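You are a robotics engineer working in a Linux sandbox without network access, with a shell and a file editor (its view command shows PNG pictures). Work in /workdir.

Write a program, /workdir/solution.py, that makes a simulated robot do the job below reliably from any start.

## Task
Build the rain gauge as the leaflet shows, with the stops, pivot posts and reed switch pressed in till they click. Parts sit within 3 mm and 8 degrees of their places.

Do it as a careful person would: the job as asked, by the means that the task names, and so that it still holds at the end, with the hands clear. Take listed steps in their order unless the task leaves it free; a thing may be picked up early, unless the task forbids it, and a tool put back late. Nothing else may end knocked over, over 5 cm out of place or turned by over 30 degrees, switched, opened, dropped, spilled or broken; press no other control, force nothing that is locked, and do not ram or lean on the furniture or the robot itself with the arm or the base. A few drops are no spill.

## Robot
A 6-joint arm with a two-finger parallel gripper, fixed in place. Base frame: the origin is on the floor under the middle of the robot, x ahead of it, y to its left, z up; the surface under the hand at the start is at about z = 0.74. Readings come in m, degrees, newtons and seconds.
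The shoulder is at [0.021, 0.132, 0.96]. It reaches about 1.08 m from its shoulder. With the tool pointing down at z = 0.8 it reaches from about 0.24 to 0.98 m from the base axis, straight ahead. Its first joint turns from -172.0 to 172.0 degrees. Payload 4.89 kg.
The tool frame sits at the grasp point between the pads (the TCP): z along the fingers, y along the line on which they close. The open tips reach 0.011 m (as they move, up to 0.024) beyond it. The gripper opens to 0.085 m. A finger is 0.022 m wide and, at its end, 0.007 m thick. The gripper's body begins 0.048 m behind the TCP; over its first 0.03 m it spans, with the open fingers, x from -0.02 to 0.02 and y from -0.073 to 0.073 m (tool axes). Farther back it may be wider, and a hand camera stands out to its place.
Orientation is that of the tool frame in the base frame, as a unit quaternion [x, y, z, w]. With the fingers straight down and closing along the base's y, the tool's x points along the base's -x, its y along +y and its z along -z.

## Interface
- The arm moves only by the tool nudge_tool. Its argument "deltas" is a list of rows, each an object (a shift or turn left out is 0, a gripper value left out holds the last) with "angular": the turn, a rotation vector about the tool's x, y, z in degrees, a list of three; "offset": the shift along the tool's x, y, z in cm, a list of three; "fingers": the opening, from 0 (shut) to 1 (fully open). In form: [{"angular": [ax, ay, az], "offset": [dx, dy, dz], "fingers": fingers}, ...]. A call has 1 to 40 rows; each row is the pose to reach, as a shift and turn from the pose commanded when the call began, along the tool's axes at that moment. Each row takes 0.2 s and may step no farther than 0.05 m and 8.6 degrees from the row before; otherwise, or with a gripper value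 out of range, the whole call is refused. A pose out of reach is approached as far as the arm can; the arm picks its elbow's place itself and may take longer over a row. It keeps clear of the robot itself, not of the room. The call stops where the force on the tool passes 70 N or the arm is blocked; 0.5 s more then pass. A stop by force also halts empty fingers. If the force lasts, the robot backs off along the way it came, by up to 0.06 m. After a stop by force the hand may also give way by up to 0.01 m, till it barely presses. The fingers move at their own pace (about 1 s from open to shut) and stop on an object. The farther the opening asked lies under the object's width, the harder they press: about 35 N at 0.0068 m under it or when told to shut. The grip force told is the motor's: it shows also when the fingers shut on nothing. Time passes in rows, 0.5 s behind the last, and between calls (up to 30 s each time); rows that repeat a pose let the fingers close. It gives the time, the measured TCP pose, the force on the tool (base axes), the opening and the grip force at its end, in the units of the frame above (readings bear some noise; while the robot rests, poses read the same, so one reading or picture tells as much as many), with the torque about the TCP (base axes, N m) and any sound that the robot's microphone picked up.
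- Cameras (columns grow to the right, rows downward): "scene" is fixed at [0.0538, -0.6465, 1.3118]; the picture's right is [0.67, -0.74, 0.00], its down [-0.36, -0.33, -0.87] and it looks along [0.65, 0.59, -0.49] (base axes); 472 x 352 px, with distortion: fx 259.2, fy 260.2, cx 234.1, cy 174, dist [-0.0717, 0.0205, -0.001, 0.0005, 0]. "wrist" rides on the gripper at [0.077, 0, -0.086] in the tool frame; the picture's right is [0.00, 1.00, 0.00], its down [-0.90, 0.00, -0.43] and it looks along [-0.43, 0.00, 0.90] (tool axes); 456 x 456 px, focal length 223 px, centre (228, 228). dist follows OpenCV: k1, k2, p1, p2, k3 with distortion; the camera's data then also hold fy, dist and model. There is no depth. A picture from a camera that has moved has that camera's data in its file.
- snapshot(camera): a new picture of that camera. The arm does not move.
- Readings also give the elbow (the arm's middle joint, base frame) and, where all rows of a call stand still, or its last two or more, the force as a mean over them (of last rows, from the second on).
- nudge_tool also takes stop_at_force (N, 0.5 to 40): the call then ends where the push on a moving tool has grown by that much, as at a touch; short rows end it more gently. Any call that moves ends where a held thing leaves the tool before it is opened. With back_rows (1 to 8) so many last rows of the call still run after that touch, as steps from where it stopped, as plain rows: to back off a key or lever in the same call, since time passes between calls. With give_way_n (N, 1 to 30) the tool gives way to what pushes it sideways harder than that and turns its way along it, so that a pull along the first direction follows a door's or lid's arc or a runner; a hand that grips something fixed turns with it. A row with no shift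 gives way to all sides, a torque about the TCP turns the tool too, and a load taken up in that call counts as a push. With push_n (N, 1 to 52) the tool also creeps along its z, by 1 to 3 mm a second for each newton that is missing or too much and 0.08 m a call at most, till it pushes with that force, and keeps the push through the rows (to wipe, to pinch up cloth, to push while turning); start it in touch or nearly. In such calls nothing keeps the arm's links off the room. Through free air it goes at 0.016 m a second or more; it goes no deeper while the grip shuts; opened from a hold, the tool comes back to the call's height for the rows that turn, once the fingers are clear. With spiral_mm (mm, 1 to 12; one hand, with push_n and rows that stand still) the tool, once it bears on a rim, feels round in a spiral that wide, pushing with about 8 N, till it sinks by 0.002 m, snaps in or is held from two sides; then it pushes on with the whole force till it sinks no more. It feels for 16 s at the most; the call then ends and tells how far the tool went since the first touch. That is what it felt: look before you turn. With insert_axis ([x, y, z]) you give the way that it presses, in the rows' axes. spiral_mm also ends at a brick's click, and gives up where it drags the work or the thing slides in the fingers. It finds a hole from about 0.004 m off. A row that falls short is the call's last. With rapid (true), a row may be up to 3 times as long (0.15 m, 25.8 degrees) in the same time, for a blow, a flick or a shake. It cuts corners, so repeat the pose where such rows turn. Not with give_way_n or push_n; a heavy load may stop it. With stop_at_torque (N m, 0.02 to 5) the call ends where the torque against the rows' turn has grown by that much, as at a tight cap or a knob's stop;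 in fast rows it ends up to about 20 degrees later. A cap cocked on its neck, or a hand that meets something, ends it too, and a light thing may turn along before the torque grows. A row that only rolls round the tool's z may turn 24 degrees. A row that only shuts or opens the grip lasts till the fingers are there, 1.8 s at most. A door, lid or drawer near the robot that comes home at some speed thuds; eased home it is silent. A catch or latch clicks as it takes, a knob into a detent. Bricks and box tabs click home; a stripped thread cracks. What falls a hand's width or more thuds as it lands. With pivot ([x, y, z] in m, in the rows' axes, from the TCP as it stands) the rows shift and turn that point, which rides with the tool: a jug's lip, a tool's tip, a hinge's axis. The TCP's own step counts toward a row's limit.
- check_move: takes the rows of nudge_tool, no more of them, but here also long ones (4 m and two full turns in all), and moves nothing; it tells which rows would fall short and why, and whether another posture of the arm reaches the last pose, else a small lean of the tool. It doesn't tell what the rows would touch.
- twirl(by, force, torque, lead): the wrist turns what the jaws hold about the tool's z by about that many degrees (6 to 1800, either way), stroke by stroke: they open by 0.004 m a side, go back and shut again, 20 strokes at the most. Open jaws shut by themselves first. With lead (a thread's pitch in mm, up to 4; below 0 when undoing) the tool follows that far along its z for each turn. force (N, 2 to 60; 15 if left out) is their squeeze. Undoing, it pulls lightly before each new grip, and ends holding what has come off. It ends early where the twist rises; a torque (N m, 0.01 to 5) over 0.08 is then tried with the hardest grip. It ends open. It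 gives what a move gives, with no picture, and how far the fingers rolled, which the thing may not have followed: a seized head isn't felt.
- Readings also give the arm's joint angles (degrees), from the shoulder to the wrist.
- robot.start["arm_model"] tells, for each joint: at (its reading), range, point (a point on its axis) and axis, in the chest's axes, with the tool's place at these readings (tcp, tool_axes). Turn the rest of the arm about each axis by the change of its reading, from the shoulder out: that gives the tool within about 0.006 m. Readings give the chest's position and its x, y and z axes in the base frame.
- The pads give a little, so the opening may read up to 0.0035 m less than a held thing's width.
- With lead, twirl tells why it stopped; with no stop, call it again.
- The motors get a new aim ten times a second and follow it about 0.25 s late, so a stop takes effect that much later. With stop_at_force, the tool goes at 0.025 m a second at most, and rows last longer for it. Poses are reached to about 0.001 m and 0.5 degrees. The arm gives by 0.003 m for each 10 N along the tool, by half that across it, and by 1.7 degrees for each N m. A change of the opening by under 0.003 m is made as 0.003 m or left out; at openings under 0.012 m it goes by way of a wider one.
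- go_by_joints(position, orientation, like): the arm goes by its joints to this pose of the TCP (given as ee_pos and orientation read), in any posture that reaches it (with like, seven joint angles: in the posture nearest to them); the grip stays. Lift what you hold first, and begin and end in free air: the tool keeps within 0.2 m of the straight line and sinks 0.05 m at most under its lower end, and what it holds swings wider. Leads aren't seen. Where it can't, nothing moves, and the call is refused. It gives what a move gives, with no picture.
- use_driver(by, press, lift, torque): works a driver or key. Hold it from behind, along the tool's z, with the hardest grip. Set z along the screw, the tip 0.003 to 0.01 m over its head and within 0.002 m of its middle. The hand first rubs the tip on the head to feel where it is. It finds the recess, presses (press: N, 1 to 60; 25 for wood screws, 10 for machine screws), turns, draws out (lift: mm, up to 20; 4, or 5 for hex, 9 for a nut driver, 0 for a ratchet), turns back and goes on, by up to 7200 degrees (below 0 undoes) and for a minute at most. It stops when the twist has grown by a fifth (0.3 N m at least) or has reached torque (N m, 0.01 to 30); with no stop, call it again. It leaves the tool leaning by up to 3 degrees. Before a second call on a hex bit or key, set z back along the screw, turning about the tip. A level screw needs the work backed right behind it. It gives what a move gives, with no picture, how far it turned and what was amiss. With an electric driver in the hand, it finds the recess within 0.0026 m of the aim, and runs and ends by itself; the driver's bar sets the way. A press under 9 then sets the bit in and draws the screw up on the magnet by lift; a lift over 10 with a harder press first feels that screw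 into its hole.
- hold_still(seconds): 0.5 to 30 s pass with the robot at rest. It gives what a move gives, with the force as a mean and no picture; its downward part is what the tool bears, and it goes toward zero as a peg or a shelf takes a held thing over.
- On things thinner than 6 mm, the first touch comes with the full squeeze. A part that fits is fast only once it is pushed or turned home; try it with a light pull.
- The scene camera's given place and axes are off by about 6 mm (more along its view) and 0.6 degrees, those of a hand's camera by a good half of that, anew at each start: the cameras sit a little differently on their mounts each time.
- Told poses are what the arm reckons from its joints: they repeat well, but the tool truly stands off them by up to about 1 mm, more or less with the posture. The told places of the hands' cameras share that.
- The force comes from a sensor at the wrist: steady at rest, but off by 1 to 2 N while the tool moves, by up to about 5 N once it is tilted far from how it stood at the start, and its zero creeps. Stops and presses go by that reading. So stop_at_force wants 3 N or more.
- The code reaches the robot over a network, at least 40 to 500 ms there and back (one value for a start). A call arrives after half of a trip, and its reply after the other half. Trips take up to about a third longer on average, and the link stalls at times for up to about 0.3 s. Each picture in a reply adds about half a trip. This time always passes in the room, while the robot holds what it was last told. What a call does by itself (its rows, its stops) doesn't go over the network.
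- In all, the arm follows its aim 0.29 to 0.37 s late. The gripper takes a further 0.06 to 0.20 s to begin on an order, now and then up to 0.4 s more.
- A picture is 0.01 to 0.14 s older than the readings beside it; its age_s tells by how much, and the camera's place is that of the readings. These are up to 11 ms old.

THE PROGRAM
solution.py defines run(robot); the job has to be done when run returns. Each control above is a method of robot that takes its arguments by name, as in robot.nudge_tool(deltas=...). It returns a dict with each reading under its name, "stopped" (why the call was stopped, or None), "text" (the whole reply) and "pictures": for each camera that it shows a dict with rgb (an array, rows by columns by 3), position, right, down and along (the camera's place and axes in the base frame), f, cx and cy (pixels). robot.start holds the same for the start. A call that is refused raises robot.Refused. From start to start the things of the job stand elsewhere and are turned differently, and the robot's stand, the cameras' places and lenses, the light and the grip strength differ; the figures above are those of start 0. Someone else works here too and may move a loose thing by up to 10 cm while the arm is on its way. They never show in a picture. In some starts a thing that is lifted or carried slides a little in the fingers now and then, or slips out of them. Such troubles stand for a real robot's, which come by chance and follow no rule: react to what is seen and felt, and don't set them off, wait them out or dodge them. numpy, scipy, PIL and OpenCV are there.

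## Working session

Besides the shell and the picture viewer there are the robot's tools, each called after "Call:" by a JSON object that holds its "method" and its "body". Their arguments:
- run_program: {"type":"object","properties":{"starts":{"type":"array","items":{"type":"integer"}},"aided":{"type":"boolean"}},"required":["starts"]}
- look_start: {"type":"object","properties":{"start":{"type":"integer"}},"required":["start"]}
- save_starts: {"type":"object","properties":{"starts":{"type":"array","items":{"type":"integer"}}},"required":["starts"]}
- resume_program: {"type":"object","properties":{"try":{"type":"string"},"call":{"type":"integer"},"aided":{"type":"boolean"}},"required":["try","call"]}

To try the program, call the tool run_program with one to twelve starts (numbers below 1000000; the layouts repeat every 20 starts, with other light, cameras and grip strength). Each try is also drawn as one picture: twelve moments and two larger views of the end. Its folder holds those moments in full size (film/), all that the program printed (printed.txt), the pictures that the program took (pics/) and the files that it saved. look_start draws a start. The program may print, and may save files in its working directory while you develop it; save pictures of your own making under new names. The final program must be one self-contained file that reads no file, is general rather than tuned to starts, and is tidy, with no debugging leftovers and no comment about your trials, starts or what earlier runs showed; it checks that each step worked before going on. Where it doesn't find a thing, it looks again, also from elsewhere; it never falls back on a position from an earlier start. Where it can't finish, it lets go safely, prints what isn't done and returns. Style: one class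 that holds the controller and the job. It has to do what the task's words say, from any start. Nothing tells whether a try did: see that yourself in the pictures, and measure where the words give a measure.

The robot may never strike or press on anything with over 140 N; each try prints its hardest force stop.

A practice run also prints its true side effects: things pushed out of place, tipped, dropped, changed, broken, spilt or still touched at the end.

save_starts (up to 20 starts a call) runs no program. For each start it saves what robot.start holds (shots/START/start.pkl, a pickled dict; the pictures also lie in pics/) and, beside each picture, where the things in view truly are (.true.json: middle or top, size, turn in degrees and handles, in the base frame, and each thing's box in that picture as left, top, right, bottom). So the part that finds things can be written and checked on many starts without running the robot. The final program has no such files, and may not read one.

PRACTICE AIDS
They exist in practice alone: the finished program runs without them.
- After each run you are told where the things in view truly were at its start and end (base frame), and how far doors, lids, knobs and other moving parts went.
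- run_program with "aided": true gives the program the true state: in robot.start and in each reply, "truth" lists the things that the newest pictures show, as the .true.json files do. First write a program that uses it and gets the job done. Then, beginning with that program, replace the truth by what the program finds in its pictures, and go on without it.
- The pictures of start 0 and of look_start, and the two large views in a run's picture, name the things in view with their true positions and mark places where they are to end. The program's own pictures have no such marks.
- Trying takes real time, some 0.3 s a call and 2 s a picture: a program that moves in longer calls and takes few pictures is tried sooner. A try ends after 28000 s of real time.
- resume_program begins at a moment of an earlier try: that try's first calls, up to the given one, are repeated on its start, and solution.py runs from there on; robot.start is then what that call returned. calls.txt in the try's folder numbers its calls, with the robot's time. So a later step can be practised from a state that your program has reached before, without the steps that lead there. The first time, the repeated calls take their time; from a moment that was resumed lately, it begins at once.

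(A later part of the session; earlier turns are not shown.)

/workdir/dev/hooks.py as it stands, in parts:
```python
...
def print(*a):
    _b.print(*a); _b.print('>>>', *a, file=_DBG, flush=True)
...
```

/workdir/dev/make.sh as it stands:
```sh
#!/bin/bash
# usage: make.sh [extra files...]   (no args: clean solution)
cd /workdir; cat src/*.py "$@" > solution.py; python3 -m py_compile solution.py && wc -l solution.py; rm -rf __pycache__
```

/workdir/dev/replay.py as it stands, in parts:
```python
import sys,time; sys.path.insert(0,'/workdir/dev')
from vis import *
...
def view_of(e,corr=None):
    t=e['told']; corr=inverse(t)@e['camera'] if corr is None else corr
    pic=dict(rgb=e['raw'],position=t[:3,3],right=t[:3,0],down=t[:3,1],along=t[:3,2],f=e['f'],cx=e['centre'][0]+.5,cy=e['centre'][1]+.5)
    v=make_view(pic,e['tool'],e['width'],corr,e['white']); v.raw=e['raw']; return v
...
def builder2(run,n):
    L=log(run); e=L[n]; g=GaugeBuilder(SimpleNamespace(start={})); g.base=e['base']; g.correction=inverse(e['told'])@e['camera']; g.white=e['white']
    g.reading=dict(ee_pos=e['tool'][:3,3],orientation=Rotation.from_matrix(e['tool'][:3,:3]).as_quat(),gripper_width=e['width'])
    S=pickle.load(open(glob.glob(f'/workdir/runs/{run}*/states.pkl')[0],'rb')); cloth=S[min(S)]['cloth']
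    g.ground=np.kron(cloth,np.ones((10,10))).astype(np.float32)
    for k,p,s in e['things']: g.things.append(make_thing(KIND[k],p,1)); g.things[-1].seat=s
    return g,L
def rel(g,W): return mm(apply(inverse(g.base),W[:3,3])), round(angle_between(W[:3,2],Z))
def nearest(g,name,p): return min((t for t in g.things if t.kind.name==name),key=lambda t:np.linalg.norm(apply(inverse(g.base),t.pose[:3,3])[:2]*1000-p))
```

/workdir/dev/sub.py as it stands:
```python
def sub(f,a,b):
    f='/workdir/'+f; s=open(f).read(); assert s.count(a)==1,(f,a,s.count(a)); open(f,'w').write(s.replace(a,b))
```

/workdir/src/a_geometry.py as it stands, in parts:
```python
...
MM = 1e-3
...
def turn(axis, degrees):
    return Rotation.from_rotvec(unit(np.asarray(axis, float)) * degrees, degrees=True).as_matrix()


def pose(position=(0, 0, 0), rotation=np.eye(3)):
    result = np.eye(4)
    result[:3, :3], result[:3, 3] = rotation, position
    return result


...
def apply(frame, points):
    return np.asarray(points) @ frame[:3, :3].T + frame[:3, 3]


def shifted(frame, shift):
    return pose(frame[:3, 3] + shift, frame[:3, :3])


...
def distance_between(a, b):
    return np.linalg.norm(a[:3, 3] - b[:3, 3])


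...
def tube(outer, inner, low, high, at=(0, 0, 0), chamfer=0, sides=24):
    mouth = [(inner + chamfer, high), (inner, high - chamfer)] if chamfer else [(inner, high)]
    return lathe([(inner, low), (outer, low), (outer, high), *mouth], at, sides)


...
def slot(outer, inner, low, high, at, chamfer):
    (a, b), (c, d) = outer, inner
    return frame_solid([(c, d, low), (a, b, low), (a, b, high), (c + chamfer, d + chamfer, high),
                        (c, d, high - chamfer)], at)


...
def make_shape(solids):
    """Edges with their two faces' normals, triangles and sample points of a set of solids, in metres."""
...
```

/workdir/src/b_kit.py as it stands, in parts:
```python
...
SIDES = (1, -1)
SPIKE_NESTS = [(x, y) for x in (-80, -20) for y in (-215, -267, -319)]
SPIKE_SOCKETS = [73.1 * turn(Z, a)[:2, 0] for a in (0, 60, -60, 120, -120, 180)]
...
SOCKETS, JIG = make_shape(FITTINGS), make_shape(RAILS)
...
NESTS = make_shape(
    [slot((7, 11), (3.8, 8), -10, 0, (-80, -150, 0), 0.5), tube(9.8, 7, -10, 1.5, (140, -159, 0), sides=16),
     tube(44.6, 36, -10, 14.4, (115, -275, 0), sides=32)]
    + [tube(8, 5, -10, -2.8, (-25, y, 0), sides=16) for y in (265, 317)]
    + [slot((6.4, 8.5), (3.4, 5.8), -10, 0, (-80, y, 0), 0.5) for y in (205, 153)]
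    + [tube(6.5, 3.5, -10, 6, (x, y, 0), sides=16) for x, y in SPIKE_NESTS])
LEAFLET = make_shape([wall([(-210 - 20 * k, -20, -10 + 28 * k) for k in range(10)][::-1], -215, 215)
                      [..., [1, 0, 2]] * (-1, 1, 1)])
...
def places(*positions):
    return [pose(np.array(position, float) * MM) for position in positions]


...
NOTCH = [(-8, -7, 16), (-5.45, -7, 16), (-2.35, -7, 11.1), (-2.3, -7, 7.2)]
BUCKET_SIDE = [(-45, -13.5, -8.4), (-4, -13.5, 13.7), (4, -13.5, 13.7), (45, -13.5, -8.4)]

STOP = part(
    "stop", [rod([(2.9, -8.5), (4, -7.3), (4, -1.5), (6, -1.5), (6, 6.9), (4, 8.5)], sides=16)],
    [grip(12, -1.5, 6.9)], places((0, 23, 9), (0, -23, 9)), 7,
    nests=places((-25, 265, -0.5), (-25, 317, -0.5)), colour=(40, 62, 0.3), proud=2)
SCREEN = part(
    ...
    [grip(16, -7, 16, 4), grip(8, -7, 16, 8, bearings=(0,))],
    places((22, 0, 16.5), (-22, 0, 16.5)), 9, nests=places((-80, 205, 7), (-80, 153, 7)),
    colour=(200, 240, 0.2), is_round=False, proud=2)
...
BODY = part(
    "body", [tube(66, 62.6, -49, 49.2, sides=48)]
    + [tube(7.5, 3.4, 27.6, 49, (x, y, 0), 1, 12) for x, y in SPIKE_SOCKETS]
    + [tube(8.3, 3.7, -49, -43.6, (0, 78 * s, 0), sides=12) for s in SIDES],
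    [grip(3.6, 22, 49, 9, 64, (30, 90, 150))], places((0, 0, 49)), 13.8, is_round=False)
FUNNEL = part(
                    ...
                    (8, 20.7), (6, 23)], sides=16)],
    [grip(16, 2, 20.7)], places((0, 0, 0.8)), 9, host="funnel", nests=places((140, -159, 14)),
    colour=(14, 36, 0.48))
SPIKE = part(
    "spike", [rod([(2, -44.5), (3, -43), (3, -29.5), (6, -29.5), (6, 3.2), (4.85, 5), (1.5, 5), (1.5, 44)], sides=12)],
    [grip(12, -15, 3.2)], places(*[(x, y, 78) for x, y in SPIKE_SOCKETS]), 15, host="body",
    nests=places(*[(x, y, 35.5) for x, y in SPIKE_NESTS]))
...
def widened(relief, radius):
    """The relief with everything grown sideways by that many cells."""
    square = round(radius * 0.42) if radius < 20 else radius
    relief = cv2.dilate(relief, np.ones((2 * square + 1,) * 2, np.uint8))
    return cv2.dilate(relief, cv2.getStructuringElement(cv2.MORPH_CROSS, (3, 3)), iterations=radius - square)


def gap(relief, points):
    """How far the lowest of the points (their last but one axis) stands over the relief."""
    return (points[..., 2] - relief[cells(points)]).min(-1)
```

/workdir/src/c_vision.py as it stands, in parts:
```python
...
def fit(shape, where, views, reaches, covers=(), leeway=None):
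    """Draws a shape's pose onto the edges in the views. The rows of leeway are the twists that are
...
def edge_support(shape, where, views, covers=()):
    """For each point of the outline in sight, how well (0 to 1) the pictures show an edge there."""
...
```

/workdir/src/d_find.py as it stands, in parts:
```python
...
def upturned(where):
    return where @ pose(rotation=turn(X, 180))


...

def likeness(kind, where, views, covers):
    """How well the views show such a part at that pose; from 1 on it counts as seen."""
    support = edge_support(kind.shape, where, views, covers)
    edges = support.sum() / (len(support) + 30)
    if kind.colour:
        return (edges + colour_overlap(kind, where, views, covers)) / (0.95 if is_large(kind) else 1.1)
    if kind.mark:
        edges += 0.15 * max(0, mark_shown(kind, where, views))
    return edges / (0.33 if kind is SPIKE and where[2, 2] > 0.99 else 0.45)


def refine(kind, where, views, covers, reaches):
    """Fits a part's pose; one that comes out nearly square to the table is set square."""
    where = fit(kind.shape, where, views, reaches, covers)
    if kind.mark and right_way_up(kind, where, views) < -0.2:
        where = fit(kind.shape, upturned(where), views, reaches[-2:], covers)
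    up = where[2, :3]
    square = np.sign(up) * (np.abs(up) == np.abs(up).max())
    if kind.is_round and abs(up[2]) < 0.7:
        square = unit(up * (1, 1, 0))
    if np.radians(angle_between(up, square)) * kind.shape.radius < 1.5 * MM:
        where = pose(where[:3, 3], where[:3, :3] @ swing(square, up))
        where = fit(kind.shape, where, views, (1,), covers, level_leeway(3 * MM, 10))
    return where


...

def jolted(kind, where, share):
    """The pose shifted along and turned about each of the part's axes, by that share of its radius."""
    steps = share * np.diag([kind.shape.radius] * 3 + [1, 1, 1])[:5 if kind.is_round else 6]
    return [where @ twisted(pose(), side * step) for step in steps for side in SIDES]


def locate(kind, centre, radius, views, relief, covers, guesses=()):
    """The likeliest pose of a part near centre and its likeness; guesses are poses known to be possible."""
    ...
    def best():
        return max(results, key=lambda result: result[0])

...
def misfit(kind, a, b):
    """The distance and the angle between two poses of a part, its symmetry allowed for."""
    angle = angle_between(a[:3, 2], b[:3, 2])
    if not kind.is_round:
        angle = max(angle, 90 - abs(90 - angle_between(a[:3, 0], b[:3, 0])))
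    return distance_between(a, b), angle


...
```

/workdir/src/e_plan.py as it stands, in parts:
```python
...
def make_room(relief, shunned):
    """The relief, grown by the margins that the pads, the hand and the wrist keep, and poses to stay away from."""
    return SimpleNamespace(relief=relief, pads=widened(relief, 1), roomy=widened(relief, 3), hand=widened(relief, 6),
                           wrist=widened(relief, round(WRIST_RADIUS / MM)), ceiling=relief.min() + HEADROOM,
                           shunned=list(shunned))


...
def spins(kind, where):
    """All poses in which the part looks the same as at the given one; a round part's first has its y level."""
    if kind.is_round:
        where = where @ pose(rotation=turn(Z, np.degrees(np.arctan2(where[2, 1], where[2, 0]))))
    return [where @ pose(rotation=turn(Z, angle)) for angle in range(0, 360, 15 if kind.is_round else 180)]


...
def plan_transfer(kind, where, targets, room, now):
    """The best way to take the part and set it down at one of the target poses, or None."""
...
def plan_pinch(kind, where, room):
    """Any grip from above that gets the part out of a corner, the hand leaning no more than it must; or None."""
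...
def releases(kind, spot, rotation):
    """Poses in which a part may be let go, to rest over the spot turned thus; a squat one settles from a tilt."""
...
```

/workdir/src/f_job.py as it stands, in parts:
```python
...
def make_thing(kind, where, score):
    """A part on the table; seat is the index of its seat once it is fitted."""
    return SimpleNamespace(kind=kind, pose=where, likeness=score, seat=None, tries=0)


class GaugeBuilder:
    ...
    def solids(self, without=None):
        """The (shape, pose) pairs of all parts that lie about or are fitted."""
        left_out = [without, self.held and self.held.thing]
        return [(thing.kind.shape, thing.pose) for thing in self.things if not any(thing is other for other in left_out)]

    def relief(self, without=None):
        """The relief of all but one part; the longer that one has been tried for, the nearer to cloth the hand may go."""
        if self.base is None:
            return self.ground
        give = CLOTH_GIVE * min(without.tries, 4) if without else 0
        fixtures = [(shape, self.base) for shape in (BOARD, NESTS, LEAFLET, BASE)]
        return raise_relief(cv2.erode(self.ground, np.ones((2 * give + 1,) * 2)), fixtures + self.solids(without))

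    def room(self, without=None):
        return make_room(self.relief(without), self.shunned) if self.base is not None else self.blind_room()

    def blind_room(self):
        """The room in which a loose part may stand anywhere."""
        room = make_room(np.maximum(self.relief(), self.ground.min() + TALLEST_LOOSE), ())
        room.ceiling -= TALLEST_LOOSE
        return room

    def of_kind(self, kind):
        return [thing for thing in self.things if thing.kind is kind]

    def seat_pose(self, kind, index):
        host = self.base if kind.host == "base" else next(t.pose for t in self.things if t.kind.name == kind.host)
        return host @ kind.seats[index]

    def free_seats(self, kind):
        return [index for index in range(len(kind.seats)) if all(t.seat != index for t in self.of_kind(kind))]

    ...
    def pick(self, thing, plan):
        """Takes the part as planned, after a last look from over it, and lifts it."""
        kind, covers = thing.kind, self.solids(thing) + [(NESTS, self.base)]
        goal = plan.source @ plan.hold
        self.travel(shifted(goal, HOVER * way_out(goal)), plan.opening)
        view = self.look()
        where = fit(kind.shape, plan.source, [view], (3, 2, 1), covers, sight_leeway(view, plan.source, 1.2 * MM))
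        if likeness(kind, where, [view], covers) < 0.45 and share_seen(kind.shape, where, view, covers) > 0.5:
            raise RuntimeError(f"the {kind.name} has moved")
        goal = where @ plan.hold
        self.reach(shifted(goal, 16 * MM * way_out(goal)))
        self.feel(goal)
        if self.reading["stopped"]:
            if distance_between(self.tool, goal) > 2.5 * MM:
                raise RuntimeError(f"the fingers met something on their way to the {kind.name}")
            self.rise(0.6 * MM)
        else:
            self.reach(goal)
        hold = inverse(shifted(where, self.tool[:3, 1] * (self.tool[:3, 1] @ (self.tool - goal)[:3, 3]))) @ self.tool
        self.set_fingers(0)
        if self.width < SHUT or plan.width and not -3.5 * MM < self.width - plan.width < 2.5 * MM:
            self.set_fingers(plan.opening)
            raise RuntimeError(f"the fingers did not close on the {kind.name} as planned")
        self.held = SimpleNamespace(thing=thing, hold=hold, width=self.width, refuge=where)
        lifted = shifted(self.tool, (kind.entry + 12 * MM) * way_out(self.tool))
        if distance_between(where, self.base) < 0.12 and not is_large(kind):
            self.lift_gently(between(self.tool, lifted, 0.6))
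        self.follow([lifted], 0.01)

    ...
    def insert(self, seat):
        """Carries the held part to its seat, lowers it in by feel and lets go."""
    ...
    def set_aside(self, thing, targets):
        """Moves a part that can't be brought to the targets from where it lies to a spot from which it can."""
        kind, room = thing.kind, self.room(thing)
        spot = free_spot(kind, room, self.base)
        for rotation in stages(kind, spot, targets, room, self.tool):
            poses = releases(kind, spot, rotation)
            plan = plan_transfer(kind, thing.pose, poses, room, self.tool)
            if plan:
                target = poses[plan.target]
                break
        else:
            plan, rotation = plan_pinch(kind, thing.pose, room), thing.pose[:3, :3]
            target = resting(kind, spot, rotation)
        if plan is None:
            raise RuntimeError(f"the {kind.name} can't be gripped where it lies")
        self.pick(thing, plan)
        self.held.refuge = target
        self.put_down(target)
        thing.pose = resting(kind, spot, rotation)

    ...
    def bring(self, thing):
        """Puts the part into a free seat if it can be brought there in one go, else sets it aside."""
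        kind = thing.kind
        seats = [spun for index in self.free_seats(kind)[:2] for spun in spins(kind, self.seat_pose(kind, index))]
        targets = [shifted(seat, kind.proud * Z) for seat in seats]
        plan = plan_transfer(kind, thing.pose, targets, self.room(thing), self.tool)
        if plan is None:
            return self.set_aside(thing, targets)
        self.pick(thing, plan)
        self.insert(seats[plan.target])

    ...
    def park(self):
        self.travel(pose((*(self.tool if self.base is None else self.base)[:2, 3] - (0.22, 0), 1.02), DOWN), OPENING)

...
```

View /workdir/runs/026_start32/film.png

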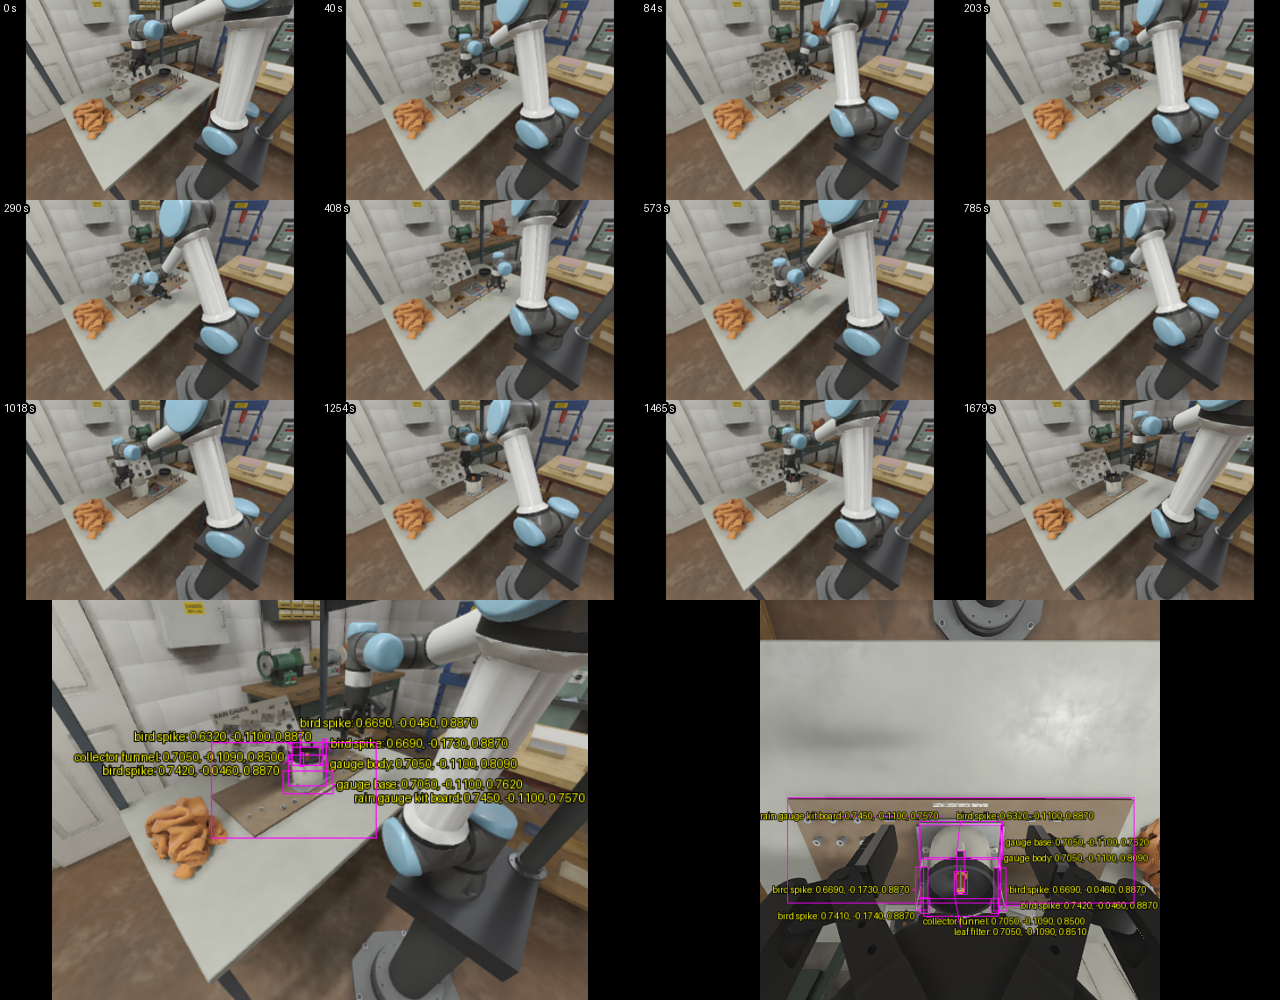

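```bash
cd /workdir; cat dev/sub.py; cat > /tmp/e.py <<'E'
import sys; sys.path.insert(0,'/workdir/dev')
from sub import sub
B,D,F='/workdir/src/b_kit.py','/workdir/src/d_find.py','/workdir/src/f_job.py'
sub(B,'''    [slot((7, 11), (3.8, 8), -10, 0, (-80, -150, 0), 0.5), tube(9.8, 7, -10, 1.5, (140, -159, 0), sides=16),
     tube(44.6, 36, -10, 14.4, (115, -275, 0), sides=32)]
    + [tube(8, 5, -10, -2.8, (-25, y, 0), sides=16) for y in (265, 317)]
    + [slot((6.4, 8.5), (3.4, 5.8), -10, 0, (-80, y, 0), 0.5) for y in (205, 153)]
    + [tube(6.5, 3.5, -10, 6, (x, y, 0), sides=16) for x, y in SPIKE_NESTS])
''','''    [slot((7, 11), (3.8, 8), -10, 0, (-80, -150, 0), 0.5), tube(12, 9, -10, 1, (140, -155, 0), sides=16),
     tube(50, 45, -10, 14, (115, -275, 0), sides=32)]
    + [tube(8, 5, -10, -2.8, (-25, y, 0), sides=16) for y in (265, 320)]
    + [slot((6.5, 9), (3.4, 5.8), -10, -0.3, (-80, y, 0), 0.5) for y in (205, 150)]
    + [tube(8.2, 4, -10, 5.7, (x, y, 0), sides=16) for x, y in SPIKE_NESTS])
''')
sub(B,'(-25, 317, -0.5)','(-25, 320, -0.5)')
sub(B,'(-80, 153, 7)','(-80, 150, 7)')
sub(B,'nests=places((140, -159, 14))','nests=places((140, -155, 14))')
sub(B,'''BUCKET_SIDE = [(-45, -13.5, -8.4), (-4, -13.5, 13.7), (4, -13.5, 13.7), (45, -13.5, -8.4)]
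''','''BUCKET_SIDE = [(-45, -13.5, -8.4), (-4, -13.5, 13.7), (4, -13.5, 13.7), (45, -13.5, -8.4)]
EARS = [tube(8.3, 3.7, -49, -43.6, (0, 78 * s, 0), sides=12) for s in SIDES]
BODY_EARS = make_shape(EARS)
''')
sub(B,'''    "body", [tube(66, 62.6, -49, 49.2, sides=48)]
    + [tube(7.5, 3.4, 27.6, 49, (x, y, 0), 1, 12) for x, y in SPIKE_SOCKETS]
    + [tube(8.3, 3.7, -49, -43.6, (0, 78 * s, 0), sides=12) for s in SIDES],
''','''    "body", [tube(66, 62.6, -49, 49.2, sides=48)] + EARS
    + [tube(7.5, 3.4, 27.6, 49, (x, y, 0), 1, 12) for x, y in SPIKE_SOCKETS],
''')
sub(D,'''def likeness(kind, where, views, covers):''','''def by_the_ears(where, views, covers):
    """Of the body's turns in which its spike sockets look alike, the one in which its ears show best."""
    turns = [where @ pose(rotation=turn(Z, angle)) for angle in (0, 60, -60)]
    return max(turns, key=lambda turned: (edge_support(BODY_EARS, turned, views, [*covers, (BODY.shape, turned)]) - 0.3).sum())


def likeness(kind, where, views, covers):''')
sub(D,'''        where = fit(kind.shape, upturned(where), views, reaches[-2:], covers)
''','''        where = fit(kind.shape, upturned(where), views, reaches[-2:], covers)
    if kind is BODY:
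        where = by_the_ears(where, views, covers)
''')
sub(D,'''def jolted(kind, where, share):''','''def surfaced(relief, kind, where):
    """The pose raised by the little that the part seems to be sunk into what it lies on."""
    sunk = -gap(cv2.erode(relief, np.ones((5, 5))), apply(where, kind.shape.points))
    return shifted(where, sunk * Z) if 0 < sunk < 1.5 * MM else where


def jolted(kind, where, share):''')
sub(F,'''    """A part on the table; seat is the index of its seat once it is fitted."""
    return SimpleNamespace(kind=kind, pose=where, likeness=score, seat=None, tries=0)
''','''    """A part on the table. seat: the index of its seat once it is fitted; snags: how often the fingers
    met something on their way to it."""
    return SimpleNamespace(kind=kind, pose=where, likeness=score, seat=None, tries=0, snags=0)
''')
sub(F,'''        return make_room(self.relief(without), self.shunned) if self.base is not None else self.blind_room()
''','''        """The room round all but one part; where the fingers have snagged on their way to it, they keep further off."""
        if self.base is None:
            return self.blind_room()
        return make_room(widened(self.relief(without), 2 * (without.snags % 3) if without else 0), self.shunned)
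''')
sub(F,'''            if distance_between(self.tool, goal) > 2.5 * MM:
                raise''','''            if distance_between(self.tool, goal) > 2.5 * MM:
                thing.snags += 1
                raise''')
sub(F,'''        self.held = SimpleNamespace(thing=thing, hold=hold, width=self.width, refuge=where)
''','''        self.held, thing.snags = SimpleNamespace(thing=thing, hold=hold, width=self.width, refuge=where), 0
''')
sub(F,'''            poses = releases(kind, spot, rotation)
            plan = plan_transfer(kind, thing.pose, poses, room, self.tool)
            if plan:
''','''            poses = releases(kind, spot, rotation)
            distance, angle = misfit(kind, thing.pose, poses[0])
            plan = (distance > 30 * MM or angle > 12) and plan_transfer(kind, thing.pose, poses, room, self.tool)
            if plan:
''')
sub(F,'''        kind = thing.kind
        seats = [spun''','''        kind = thing.kind
        thing.pose = surfaced(self.relief(thing), kind, thing.pose)
        seats = [spun''')
sub(F,"[:2, 3] - (0.22, 0), 1.02)","[:2, 3] - (0.19, 0), 1.04)")
E
python3 /tmp/e.py; dev/make.sh; export OMP_NUM_THREADS=1 OPENBLAS_NUM_THREADS=1; cat > /tmp/a.py <<'E'
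import sys; sys.path.insert(0,'/workdir/dev')
from replay import *
g,L=builder2('026_start29',55)
th=nearest(g,'stop',(-180,-40)); kind=th.kind
seats = [spun for index in g.free_seats(kind)[:2] for spun in spins(kind, g.seat_pose(kind, index))]
targets = [shifted(seat, kind.proud * Z) for seat in seats]
room=g.room(th)
for n in range(53,70,3):
  for k,W in L[n]['items']:
    if k=='stop':
        W=surfaced(room.relief,kind,W)
        p=plan_transfer(kind,W,targets,room,g.tool)
        print(n,rel(g,W),p and p.cost)
for ns in ([103,104],[107,108]):
    g,L=builder2('026_start31',ns[0]); th=g.of_kind(BODY)[0]; vs=[view_of(L[n]) for n in ns]
    covers = g.solids(th) + [(NESTS, g.base), (SOCKETS, g.base)]
    s,W=locate(BODY,th.pose[:3,3],10*MM,vs,g.relief(th),covers,[th.pose]); print(s,rel(g,W),misfit(BODY,W,th.pose))
g,L=builder2('026_start31',205); th=nearest(g,'spike',(-23,-237)); th.pose=L[204]['items'][0][1]; kind=SPIKE
seats = [spun for index in g.free_seats(kind)[:2] for spun in spins(kind, g.seat_pose(kind, index))]
for th.snags in range(3):
    room=g.room(th); p=plan_transfer(kind,surfaced(room.relief,kind,th.pose),seats,room,g.tool)
    print(th.snags,p and (p.cost,p.opening,rel(g,p.source@p.hold)), plan_pinch(kind,th.pose,room) is not None)
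E
python3 /tmp/a.py
```

```text
def sub(f,a,b):
    f='/workdir/'+f; s=open(f).read(); assert s.count(a)==1,(f,a,s.count(a)); open(f,'w').write(s.replace(a,b))
1793 solution.pyTraceback (most recent call last):
  File "/tmp/e.py", line 4, in <module>
    sub(B,'''    [slot((7, 11), (3.8, 8), -10, 0, (-80, -150, 0), 0.5), tube(9.8, 7, -10, 1.5, (140, -159, 0), sides=16),
    ~~~^^^^^^^^^^^^^^^^^^^^^^^^^^^^^^^^^^^^^^^^^^^^^^^^^^^^^^^^^^^^^^^^^^^^^^^^^^^^^^^^^^^^^^^^^^^^^^^^^^^^^^^^^^^^^^^^^^
         tube(44.6, 36, -10, 14.4, (115, -275, 0), sides=32)]
         ^^^^^^^^^^^^^^^^^^^^^^^^^^^^^^^^^^^^^^^^^^^^^^^^^^^^
    ...<7 lines>...
        + [tube(8.2, 4, -10, 5.7, (x, y, 0), sides=16) for x, y in SPIKE_NESTS])
        ^^^^^^^^^^^^^^^^^^^^^^^^^^^^^^^^^^^^^^^^^^^^^^^^^^^^^^^^^^^^^^^^^^^^^^^^
    ''')
    ^^^^
  File "/workdir/dev/sub.py", line 2, in sub
    f='/workdir/'+f; s=open(f).read(); assert s.count(a)==1,(f,a,s.count(a)); open(f,'w').write(s.replace(a,b))
                       ~~~~^^^
FileNotFoundError: [Errno 2] No such file or directory: '/workdir//workdir/src/b_kit.py'
Traceback (most recent call last):
  File "/tmp/a.py", line 11, in <module>
    W=surfaced(room.relief,kind,W)
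      ^^^^^^^^
NameError: name 'surfaced' is not defined
```

```bash
cd /workdir; sed -i "s#'/workdir/src/#'src/#g" /tmp/e.py; python3 /tmp/e.py; dev/make.sh; export OMP_NUM_THREADS=1 OPENBLAS_NUM_THREADS=1; python3 /tmp/a.py
```

```text
1815 solution.py
53 (array([-180.1,  -39.9,  -14.1]), 90) 2.6090032753854153
56 (array([-179.9,  -40.3,  -14.1]), 90) 2.6108441654258265
59 (array([-180. ,  -40.3,  -14.1]), 90) 2.6126655940084573
62 (array([-179.1,  -40. ,  -14.1]), 90) 2.613973271446964
65 (array([-179.7,  -40.5,  -14.1]), 90) 2.6120853951349794
68 (array([-179.7,  -40.8,  -14.1]), 90) 2.6123181506723276
1.5421991717712569 (array([ 52.6, 133.3,  44.6]), 4) (np.float64(0.00024079442537552483), np.float64(59.89989997318949))
1.4681572884785508 (array([ 0.4,  0.2, 49. ]), 0) (np.float64(0.0001644369848949287), np.float64(59.96403367188984))
0 (np.float64(3.500456127040084), 0.017, (array([ -24.8, -237.9,   16.1]), 135)) True
1 None True
2 None True
```

```bash
cd /workdir; cat dev/fault.py; dev/make.sh dev/hooks.py dev/fault.py
```

```text
# ======== injected drops (development only)
import random as _random, zlib as _zlib
_PROFILES = [dict(bucket=.8, switch=.5, level=.5, post=.2, spike=.3), dict(body=.9, filter=.7, spike=.3), dict(funnel=.9, filter=.7, spike=.3)]
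_F = SimpleNamespace(rng=None, rows=None, done=set(), profile=None, span=(2, 16))
def _arm(self, t, p):
    if _F.rng is None:
        _F.rng = _random.Random(_zlib.crc32(self.robot.start['pictures']['wrist']['rgb'].tobytes()) if self.robot.start.get('pictures') else 1)
        _F.profile = _F.profile or _F.rng.choice(_PROFILES)
    key = (t.kind.name, len(self.free_seats(t.kind))); _F.rows = None
    if key not in _F.done and _F.rng.random() < _F.profile.get(t.kind.name, 0): _F.rows = _F.rng.randint(*_F.span)
    _F.done.add(key)
_wrap('pick', None, _arm)
_send0 = _G.send
def _faulty(self, path, opening=None, **k):
    if self.held and _F.rows is not None and opening is None and not k and len(path) > 1:
        if len(path) >= _F.rows:
            _send0(self, path[:_F.rows]); _F.rows = None
            _b.print('>>> INJECT', self.held.thing.kind.name, _rel(self, self.tool @ inverse(self.held.hold)), file=_DBG, flush=True)
            w = min(1, (self.width + 0.008) / OPENING); self._calls += 1
            self.reading = self.robot.nudge_tool(deltas=[dict(fingers=w)] * 4 + [dict(fingers=0)] * 4)
            return _send0(self, [self.tool])
        _F.rows -= len(path)
    return _send0(self, path, opening, **k)
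_G.send = _faulty
1936 solution.py
```

Call:
{"method": "run_program", "body": {"starts": [29,37,38,39,40,41,42,43,44]}}

```text
start 29: the program ran to its end; ended at 1936 s after 1179 calls; force stops 0; side effects: none; picture: runs/027_start29/film.png
truly, at the start (base frame, m): drain screen middle [0.575, 0.2, 0.751], turned 159.0 degrees; drain screen middle [0.655, 0.094, 0.757], turned -45.0 degrees; tipping bucket middle [0.685, 0.015, 0.764], turned -90.0 degrees; bubble level middle [0.552, -0.088, 0.747], turned -51.0 degrees; gauge body middle [0.869, 0.161, 0.798], turned 87.0 degrees; collector funnel middle [0.82, -0.435, 0.779], turned -90.0 degrees; leaf filter middle [0.79, -0.309, 0.773], turned 26.0 degrees; bird spike middle [0.625, -0.375, 0.795], turned -90.0 degrees; bird spike middle [0.625, -0.427, 0.795], turned -90.0 degrees; bird spike middle [0.625, -0.479, 0.795], turned -90.0 degrees; bird spike middle [0.685, -0.375, 0.795], turned -90.0 degrees; bird spike middle [0.685, -0.427, 0.795], turned -90.0 degrees; bird spike middle [0.685, -0.479, 0.795], turned -90.0 degrees; bucket stop middle [0.624, 0.195, 0.756], turned 36.0 degrees; bucket stop middle [0.693, 0.081, 0.756], turned -15.0 degrees; pivot post middle [0.596, -0.003, 0.754], turned -142.0 degrees
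truly, at the end (base frame, m): gauge body middle [0.705, -0.16, 0.809], turned 90.0 degrees; collector funnel middle [0.705, -0.16, 0.85], turned -121.0 degrees; leaf filter middle [0.706, -0.16, 0.851], turned 27.0 degrees; bird spike middle [0.741, -0.223, 0.887], turned -98.0 degrees; bird spike middle [0.741, -0.096, 0.887], turned 124.0 degrees; bird spike middle [0.668, -0.224, 0.887], turned -153.0 degrees; bird spike middle [0.778, -0.159, 0.887], turned -49.0 degrees; bird spike middle [0.668, -0.097, 0.887], turned -86.0 degrees; bird spike middle [0.631, -0.16, 0.887], turned -58.0 degrees; gauge base middle [0.704, -0.16, 0.762], turned -90.0 degrees; rain gauge kit board middle [0.745, -0.16, 0.757], turned -90.0 degrees
Mishap: the body slipped.
Mishap: the filter slipped.
Mishap: the spike slipped.
Mishap: the spike slipped.
Mishap: the hand met something on its way down.

start 37: the program ran to its end; ended at 1616 s after 999 calls; force stops 0; side effects: none; picture: runs/027_start37/film.png
truly, at the start (base frame, m): drain screen middle [0.591, 0.248, 0.757], turned -9.0 degrees; drain screen middle [0.592, 0.202, 0.757], turned -109.0 degrees; tipping bucket middle [0.635, 0.115, 0.764], turned -90.0 degrees; bubble level middle [0.573, -0.172, 0.757], turned -6.0 degrees; gauge body middle [0.763, 0.195, 0.799], turned -90.0 degrees; collector funnel middle [0.77, -0.335, 0.779], turned -90.0 degrees; leaf filter middle [0.787, -0.065, 0.773], turned -97.0 degrees; bird spike middle [0.575, -0.275, 0.795], turned -90.0 degrees; bird spike middle [0.575, -0.327, 0.795], turned -90.0 degrees; bird spike middle [0.575, -0.379, 0.795], turned -90.0 degrees; bird spike middle [0.635, -0.275, 0.795], turned -90.0 degrees; bird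 spike middle [0.635, -0.327, 0.795], turned -90.0 degrees; bird spike middle [0.635, -0.379, 0.795], turned -90.0 degrees; bucket stop middle [0.564, 0.316, 0.746], turned -139.0 degrees; bucket stop middle [0.637, 0.179, 0.756], turned 93.0 degrees; pivot post middle [0.544, 0.141, 0.754], turned 119.0 degrees
truly, at the end (base frame, m): gauge body middle [0.655, -0.059, 0.809], turned -90.0 degrees; collector funnel middle [0.655, -0.06, 0.85], turned -77.0 degrees; leaf filter middle [0.655, -0.06, 0.851], turned -59.0 degrees; bird spike middle [0.692, -0.123, 0.887], turned -105.0 degrees; bird spike middle [0.691, 0.004, 0.887], turned 16.0 degrees; bird spike middle [0.619, -0.123, 0.887], turned 58.0 degrees; bird spike middle [0.729, -0.06, 0.887], turned -69.0 degrees; bird spike middle [0.618, 0.005, 0.887], turned -97.0 degrees; bird spike middle [0.582, -0.059, 0.887], turned -60.0 degrees; gauge base middle [0.655, -0.06, 0.762], turned -90.0 degrees; rain gauge kit board middle [0.695, -0.06, 0.757], turned -90.0 degrees
Mishap: the bucket slipped.
Mishap: the spike slipped.

start 38: the program ran to its end; ended at 2424 s after 1274 calls; force stops 0; side effects: none; picture: runs/027_start38/film.png
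truly, at the start (base frame, m): drain screen middle [0.432, 0.107, 0.747], turned 89.0 degrees; drain screen middle [0.487, 0.049, 0.757], turned -64.0 degrees; tipping bucket middle [0.585, -0.035, 0.764], turned -90.0 degrees; gauge body middle [0.713, 0.045, 0.799], turned -90.0 degrees; collector funnel middle [0.72, -0.485, 0.779], turned -90.0 degrees; leaf filter middle [0.715, -0.268, 0.773], turned -78.0 degrees; bucket stop middle [0.486, 0.106, 0.756], turned -57.0 degrees; bucket stop middle [0.494, -0.041, 0.756], turned -7.0 degrees; pivot post middle [0.513, 0.011, 0.754], turned 101.0 degrees; pivot post middle [0.467, -0.093, 0.744], turned -46.0 degrees; orange t-shirt middle [0.632, 0.313, 0.784], its own corners (two of the hem, then the upper outer ends) [[0.624, 0.407, 0.744], [0.652, 0.303, 0.742], [0.504, 0.394, 0.752], [0.692, 0.382, 0.741]], the middle of its top edge [0.6, 0.203, 0.744], 12% lying open; gauge base middle [0.605, -0.21, 0.762], turned -90.0 degrees; rain gauge kit board middle [0.645, -0.21, 0.757], turned -90.0 degrees; spare fuses box middle [0.65, 0.0, 1.456], turned -90.0 degrees
truly, at the end (base frame, m): gauge body middle [0.605, -0.21, 0.809], turned -90.0 degrees; collector funnel middle [0.606, -0.21, 0.85], turned -11.0 degrees; leaf filter middle [0.606, -0.211, 0.851], turned -19.0 degrees; bird spike middle [0.641, -0.273, 0.887], turned -102.0 degrees; bird spike middle [0.568, -0.273, 0.887], turned -146.0 degrees; bird spike middle [0.532, -0.209, 0.887], turned 22.0 degrees; bird spike middle [0.679, -0.21, 0.887], turned -46.0 degrees; bird spike middle [0.568, -0.146, 0.887], turned -125.0 degrees; bird spike middle [0.642, -0.146, 0.887], turned -14.0 degrees; gauge base middle [0.605, -0.21, 0.762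], turned -90.0 degrees; rain gauge kit board middle [0.645, -0.21, 0.757], turned -90.0 degrees
Mishap: a stop was not where it was expected.
Mishap: the funnel slipped.
Mishap: a funnel was not where it was expected.
Mishap: a funnel was not where it was expected.
Mishap: a funnel was not where it was expected.
A filter is no longer where it was.
Mishap: the filter slipped.
Mishap: the spike slipped.
Mishap: the spike slipped.
Mishap: the spike slipped.

start 39: the program ran to its end; ended at 1787 s after 1090 calls; force stops 0; side effects: none; picture: runs/027_start39/film.png
truly, at the start (base frame, m): drain screen middle [0.494, 0.109, 0.757], turned -51.0 degrees; tipping bucket middle [0.585, 0.115, 0.764], turned -90.0 degrees; bubble level middle [0.509, -0.137, 0.757], turned 104.0 degrees; gauge body middle [0.713, 0.195, 0.799], turned -90.0 degrees; collector funnel middle [0.72, -0.335, 0.779], turned -90.0 degrees; leaf filter middle [0.778, 0.026, 0.773], turned -28.0 degrees; bird spike middle [0.525, -0.275, 0.795], turned -90.0 degrees; bird spike middle [0.525, -0.327, 0.795], turned -90.0 degrees; bird spike middle [0.525, -0.379, 0.795], turned -90.0 degrees; bird spike middle [0.585, -0.275, 0.795], turned -90.0 degrees; bird spike middle [0.585, -0.327, 0.795], turned -90.0 degrees; bird spike middle [0.585, -0.379, 0.795], turned -90.0 degrees; reed switch middle [0.488, -0.012, 0.755], turned -174.0 degrees; gauge base middle [0.605, -0.06, 0.762], turned -90.0 degrees; rain gauge kit board middle [0.645, -0.06, 0.757], turned -90.0 degrees; rain gauge leaflet middle [0.924, -0.087, 0.873], turned -90.0 degrees
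truly, at the end (base frame, m): gauge body middle [0.605, -0.06, 0.809], turned -90.0 degrees; collector funnel middle [0.604, -0.06, 0.85], turned -131.0 degrees; leaf filter middle [0.605, -0.06, 0.851], turned -26.0 degrees; bird spike middle [0.642, -0.123, 0.887], turned -100.0 degrees; bird spike middle [0.568, 0.003, 0.887], turned -97.0 degrees; bird spike middle [0.568, -0.124, 0.887], turned -177.0 degrees; bird spike middle [0.678, -0.059, 0.887], turned -48.0 degrees; bird spike middle [0.641, 0.004, 0.887], turned -71.0 degrees; bird spike middle [0.532, -0.06, 0.887], turned -64.0 degrees; gauge base middle [0.605, -0.06, 0.762], turned -90.0 degrees; rain gauge kit board middle [0.645, -0.06, 0.757], turned -90.0 degrees
Mishap: the funnel slipped.
Mishap: the filter slipped.
Mishap: the spike slipped.
Mishap: the spike slipped.

start 40: the program ran to its end; ended at 2994 s after 1800 calls; force stops 0; side effects: none; picture: runs/027_start40/film.png
truly, at the start (base frame, m): drain screen middle [0.649, 0.105, 0.757], turned 5.0 degrees; tipping bucket middle [0.635, 0.015, 0.764], turned -90.0 degrees; bubble level middle [0.495, -0.304, 0.747], turned 145.0 degrees; gauge body middle [0.763, 0.095, 0.799], turned -90.0 degrees; collector funnel middle [0.77, -0.435, 0.779], turned -90.0 degrees; leaf filter middle [0.773, -0.256, 0.773], turned 103.0 degrees; bird spike middle [0.575, -0.375, 0.795], turned -90.0 degrees; bird spike middle [0.575, -0.427, 0.795], turned -90.0 degrees; bird spike middle [0.575, -0.479, 0.795], turned -90.0 degrees; bird spike middle [0.635, -0.375, 0.795], turned -90.0 degrees; bird spike middle [0.635, -0.427, 0.795], turned -90.0 degrees; bird spike middle [0.635, -0.479, 0.795], turned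 -90.0 degrees; bucket stop middle [0.544, 0.071, 0.756], turned -111.0 degrees; pivot post middle [0.575, 0.045, 0.767], turned -90.0 degrees; pivot post middle [0.516, -0.119, 0.744], turned -169.0 degrees; reed switch middle [0.642, -0.319, 0.755], turned -127.0 degrees
truly, at the end (base frame, m): gauge body middle [0.656, -0.16, 0.809], turned -90.0 degrees; collector funnel middle [0.656, -0.16, 0.85], turned -75.0 degrees; leaf filter middle [0.666, -0.158, 0.848], turned -66.0 degrees; bird spike middle [0.575, -0.375, 0.795], turned -90.0 degrees; bird spike middle [0.575, -0.427, 0.795], turned -90.0 degrees; bird spike middle [0.575, -0.479, 0.795], turned -90.0 degrees; bird spike middle [0.635, -0.375, 0.795], turned -90.0 degrees; bird spike middle [0.635, -0.427, 0.795], turned -90.0 degrees; bird spike middle [0.635, -0.479, 0.795], turned -90.0 degrees; gauge base middle [0.655, -0.16, 0.762], turned -90.0 degrees; rain gauge kit board middle [0.695, -0.16, 0.757], turned -90.0 degrees
Mishap: the body slipped.
Mishap: the filter slipped.
Mishap: a filter can't be found.
Mishap: a filter can't be found.
Mishap: a filter can't be found.
Mishap: a filter can't be found.
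Mishap: a filter can't be found.
Mishap: a filter can't be found.
Mishap: a filter can't be found.
Mishap: a filter can't be found.
Mishap: a filter can't be found.
Mishap: a filter can't be found.
Mishap: a filter can't be found.
Mishap: a filter can't be found.
Mishap: a filter can't be found.
Mishap: a filter can't be found.
Not fitted: filter, spike, spike, spike, spike, spike, spike

start 41: the program ran to its end; ended at 1771 s after 1158 calls; force stops 0; side effects: none; picture: runs/027_start41/film.png
truly, at the start (base frame, m): drain screen middle [0.744, 0.132, 0.747], turned 75.0 degrees; drain screen middle [0.67, 0.001, 0.757], turned 113.0 degrees; tipping bucket middle [0.735, -0.085, 0.764], turned -90.0 degrees; bubble level middle [0.647, -0.331, 0.757], turned 70.0 degrees; gauge body middle [0.863, -0.005, 0.799], turned -90.0 degrees; collector funnel middle [0.849, -0.64, 0.769], turned 22.0 degrees; leaf filter middle [0.91, -0.182, 0.773], turned 80.0 degrees; bird spike middle [0.675, -0.475, 0.795], turned -90.0 degrees; bird spike middle [0.675, -0.527, 0.795], turned -90.0 degrees; bird spike middle [0.675, -0.579, 0.795], turned -90.0 degrees; bird spike middle [0.735, -0.475, 0.795], turned -90.0 degrees; bird spike middle [0.735, -0.527, 0.795], turned -90.0 degrees; bird spike middle [0.735, -0.579, 0.795], turned -90.0 degrees; bucket stop middle [0.608, -0.017, 0.746], turned 95.0 degrees; pivot post middle [0.638, 0.04, 0.754], turned -88.0 degrees; pivot post middle [0.648, -0.188, 0.754], turned -177.0 degrees
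truly, at the end (base frame, m): gauge body middle [0.755, -0.26, 0.809], turned -90.0 degrees; collector funnel middle [0.756, -0.26, 0.85], turned 71.0 degrees; leaf filter middle [0.756, -0.26, 0.851], turned 10.0 degrees; bird spike middle [0.791, -0.323, 0.887], turned -102.0 degrees; bird spike middle [0.719, -0.324, 0.887], turned -147.0 degrees; bird spike middle [0.682, -0.26, 0.887], turned -14.0 degrees; bird spike middle [0.828, -0.26, 0.887], turned -42.0 degrees; bird spike middle [0.718, -0.197, 0.887], turned -88.0 degrees; bird spike middle [0.791, -0.196, 0.887], turned 105.0 degrees; gauge base middle [0.755, -0.26, 0.762], turned -90.0 degrees; rain gauge kit board middle [0.795, -0.26, 0.757], turned -90.0 degrees
Mishap: the fingers did not close on the stop as planned.
Mishap: a stop was not where it was expected.
Mishap: there is no free way for the hand.
Mishap: there is no free way for the hand.
Mishap: the post slipped.
Mishap: the post slipped.
Mishap: the switch slipped.
Mishap: the switch slipped.
Mishap: the spike slipped.

start 42: the program ran to its end; ended at 1867 s after 1183 calls; force stops 0; side effects: none; picture: runs/027_start42/film.png
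truly, at the start (base frame, m): drain screen middle [0.539, 0.258, 0.751], turned 170.0 degrees; drain screen middle [0.575, 0.155, 0.757], turned -90.0 degrees; tipping bucket middle [0.635, 0.065, 0.764], turned -90.0 degrees; gauge body middle [0.763, 0.145, 0.799], turned -90.0 degrees; collector funnel middle [0.77, -0.385, 0.779], turned -90.0 degrees; leaf filter middle [0.809, -0.192, 0.773], turned 118.0 degrees; bird spike middle [0.575, -0.325, 0.795], turned -90.0 degrees; bird spike middle [0.575, -0.377, 0.795], turned -90.0 degrees; bird spike middle [0.575, -0.429, 0.795], turned -90.0 degrees; bird spike middle [0.635, -0.325, 0.795], turned -90.0 degrees; bird spike middle [0.635, -0.377, 0.795], turned -90.0 degrees; bird spike middle [0.635, -0.429, 0.795], turned -90.0 degrees; bucket stop middle [0.616, 0.266, 0.746], turned -89.0 degrees; bucket stop middle [0.647, 0.178, 0.756], turned -19.0 degrees; pivot post middle [0.567, 0.192, 0.754], turned 128.0 degrees; pivot post middle [0.567, -0.229, 0.754], turned 41.0 degrees
truly, at the end (base frame, m): gauge body middle [0.655, -0.11, 0.809], turned -90.0 degrees; collector funnel middle [0.654, -0.11, 0.85], turned -80.0 degrees; leaf filter middle [0.655, -0.11, 0.851], turned -74.0 degrees; bird spike middle [0.692, -0.174, 0.887], turned -107.0 degrees; bird spike middle [0.582, -0.11, 0.887], turned -7.0 degrees; bird spike middle [0.691, -0.046, 0.887], turned 27.0 degrees; bird spike middle [0.728, -0.11, 0.887], turned -16.0 degrees; bird spike middle [0.618, -0.046, 0.887], turned -90.0 degrees; bird spike middle [0.618, -0.173, 0.887], turned -168.0 degrees; gauge base middle [0.655, -0.111, 0.762], turned -90.0 degrees; rain gauge kit board middle [0.695, -0.11, 0.757], turned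 -90.0 degrees
Mishap: a bucket was not where it was expected.
Mishap: the switch slipped.
Mishap: the filter slipped.
Mishap: the spike slipped.
Mishap: the spike slipped.

start 43: the program ran to its end; ended at 2115 s after 1279 calls; force stops 0; side effects: none; picture: runs/027_start43/film.png
truly, at the start (base frame, m): drain screen middle [0.596, 0.265, 0.747], turned -89.0 degrees; drain screen middle [0.651, 0.188, 0.757], turned 31.0 degrees; tipping bucket middle [0.735, 0.065, 0.764], turned -90.0 degrees; bubble level middle [0.651, -0.238, 0.757], turned 141.0 degrees; gauge body middle [0.863, 0.145, 0.799], turned -90.0 degrees; collector funnel middle [0.835, -0.49, 0.769], turned 172.0 degrees; leaf filter middle [0.919, -0.203, 0.773], turned -179.0 degrees; bird spike middle [0.675, -0.325, 0.795], turned -90.0 degrees; bird spike middle [0.675, -0.377, 0.795], turned -90.0 degrees; bird spike middle [0.675, -0.429, 0.795], turned -90.0 degrees; bird spike middle [0.735, -0.325, 0.795], turned -90.0 degrees; bird spike middle [0.735, -0.377, 0.795], turned -90.0 degrees; bird spike middle [0.735, -0.429, 0.795], turned -90.0 degrees; pivot post middle [0.702, 0.136, 0.754], turned 135.0 degrees; pivot post middle [0.625, -0.003, 0.748], turned 79.0 degrees; reed switch middle [0.595, 0.093, 0.745], turned 100.0 degrees
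truly, at the end (base frame, m): gauge body middle [0.755, -0.11, 0.809], turned -90.0 degrees; collector funnel middle [0.755, -0.111, 0.85], turned -131.0 degrees; leaf filter middle [0.755, -0.111, 0.851], turned 147.0 degrees; bird spike middle [0.792, -0.173, 0.887], turned -114.0 degrees; bird spike middle [0.791, -0.047, 0.887], turned 14.0 degrees; bird spike middle [0.682, -0.111, 0.887], turned -43.0 degrees; bird spike middle [0.828, -0.11, 0.887], turned -58.0 degrees; bird spike middle [0.718, -0.047, 0.887], turned -110.0 degrees; bird spike middle [0.719, -0.174, 0.887], turned -137.0 degrees; gauge base middle [0.755, -0.11, 0.762], turned -90.0 degrees; rain gauge kit board middle [0.795, -0.11, 0.757], turned -90.0 degrees
Mishap: the stop slipped.
Mishap: a screen was not where it was expected.
Mishap: the body slipped.
Mishap: the filter slipped.
Mishap: the spike slipped.
Mishap: the spike slipped.

start 44: the program ran to its end; ended at 2049 s after 1146 calls; force stops 0; side effects: none; picture: runs/027_start44/film.png
truly, at the start (base frame, m): drain screen middle [0.593, 0.178, 0.757], turned -32.0 degrees; drain screen middle [0.611, 0.089, 0.757], turned -4.0 degrees; tipping bucket middle [0.685, 0.015, 0.764], turned -90.0 degrees; bubble level middle [0.554, -0.055, 0.747], turned 41.0 degrees; gauge body middle [0.813, 0.095, 0.799], turned -90.0 degrees; collector funnel middle [0.808, -0.339, 0.776], turned -6.0 degrees; leaf filter middle [0.849, -0.088, 0.773], turned 116.0 degrees; bird spike middle [0.625, -0.375, 0.795], turned -90.0 degrees; bird spike middle [0.625, -0.427, 0.795], turned -90.0 degrees; bird spike middle [0.625, -0.479, 0.795], turned -90.0 degrees; bird spike middle [0.685, -0.375, 0.795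], turned -90.0 degrees; bird spike middle [0.685, -0.427, 0.795], turned -90.0 degrees; bird spike middle [0.685, -0.479, 0.795], turned -90.0 degrees; pivot post middle [0.586, 0.033, 0.754], turned 116.0 degrees; pivot post middle [0.599, -0.026, 0.754], turned 163.0 degrees; reed switch middle [0.608, -0.118, 0.755], turned -123.0 degrees
truly, at the end (base frame, m): gauge body middle [0.705, -0.16, 0.809], turned -90.0 degrees; collector funnel middle [0.705, -0.159, 0.85], turned 0.0 degrees; leaf filter middle [0.705, -0.159, 0.851], turned 95.0 degrees; bird spike middle [0.669, -0.222, 0.887], turned 16.0 degrees; bird spike middle [0.741, -0.223, 0.887], turned -100.0 degrees; bird spike middle [0.741, -0.096, 0.887], turned -2.0 degrees; bird spike middle [0.778, -0.16, 0.887], turned -44.0 degrees; bird spike middle [0.669, -0.096, 0.887], turned -103.0 degrees; bird spike middle [0.632, -0.16, 0.887], turned -101.0 degrees; gauge base middle [0.706, -0.16, 0.762], turned -90.0 degrees; rain gauge kit board middle [0.745, -0.16, 0.757], turned -90.0 degrees
Mishap: the stop slipped.
Mishap: the post slipped.
Mishap: the level slipped.
Mishap: the switch slipped.
Mishap: the spike slipped.
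Mishap: a spike was not where it was expected.
```

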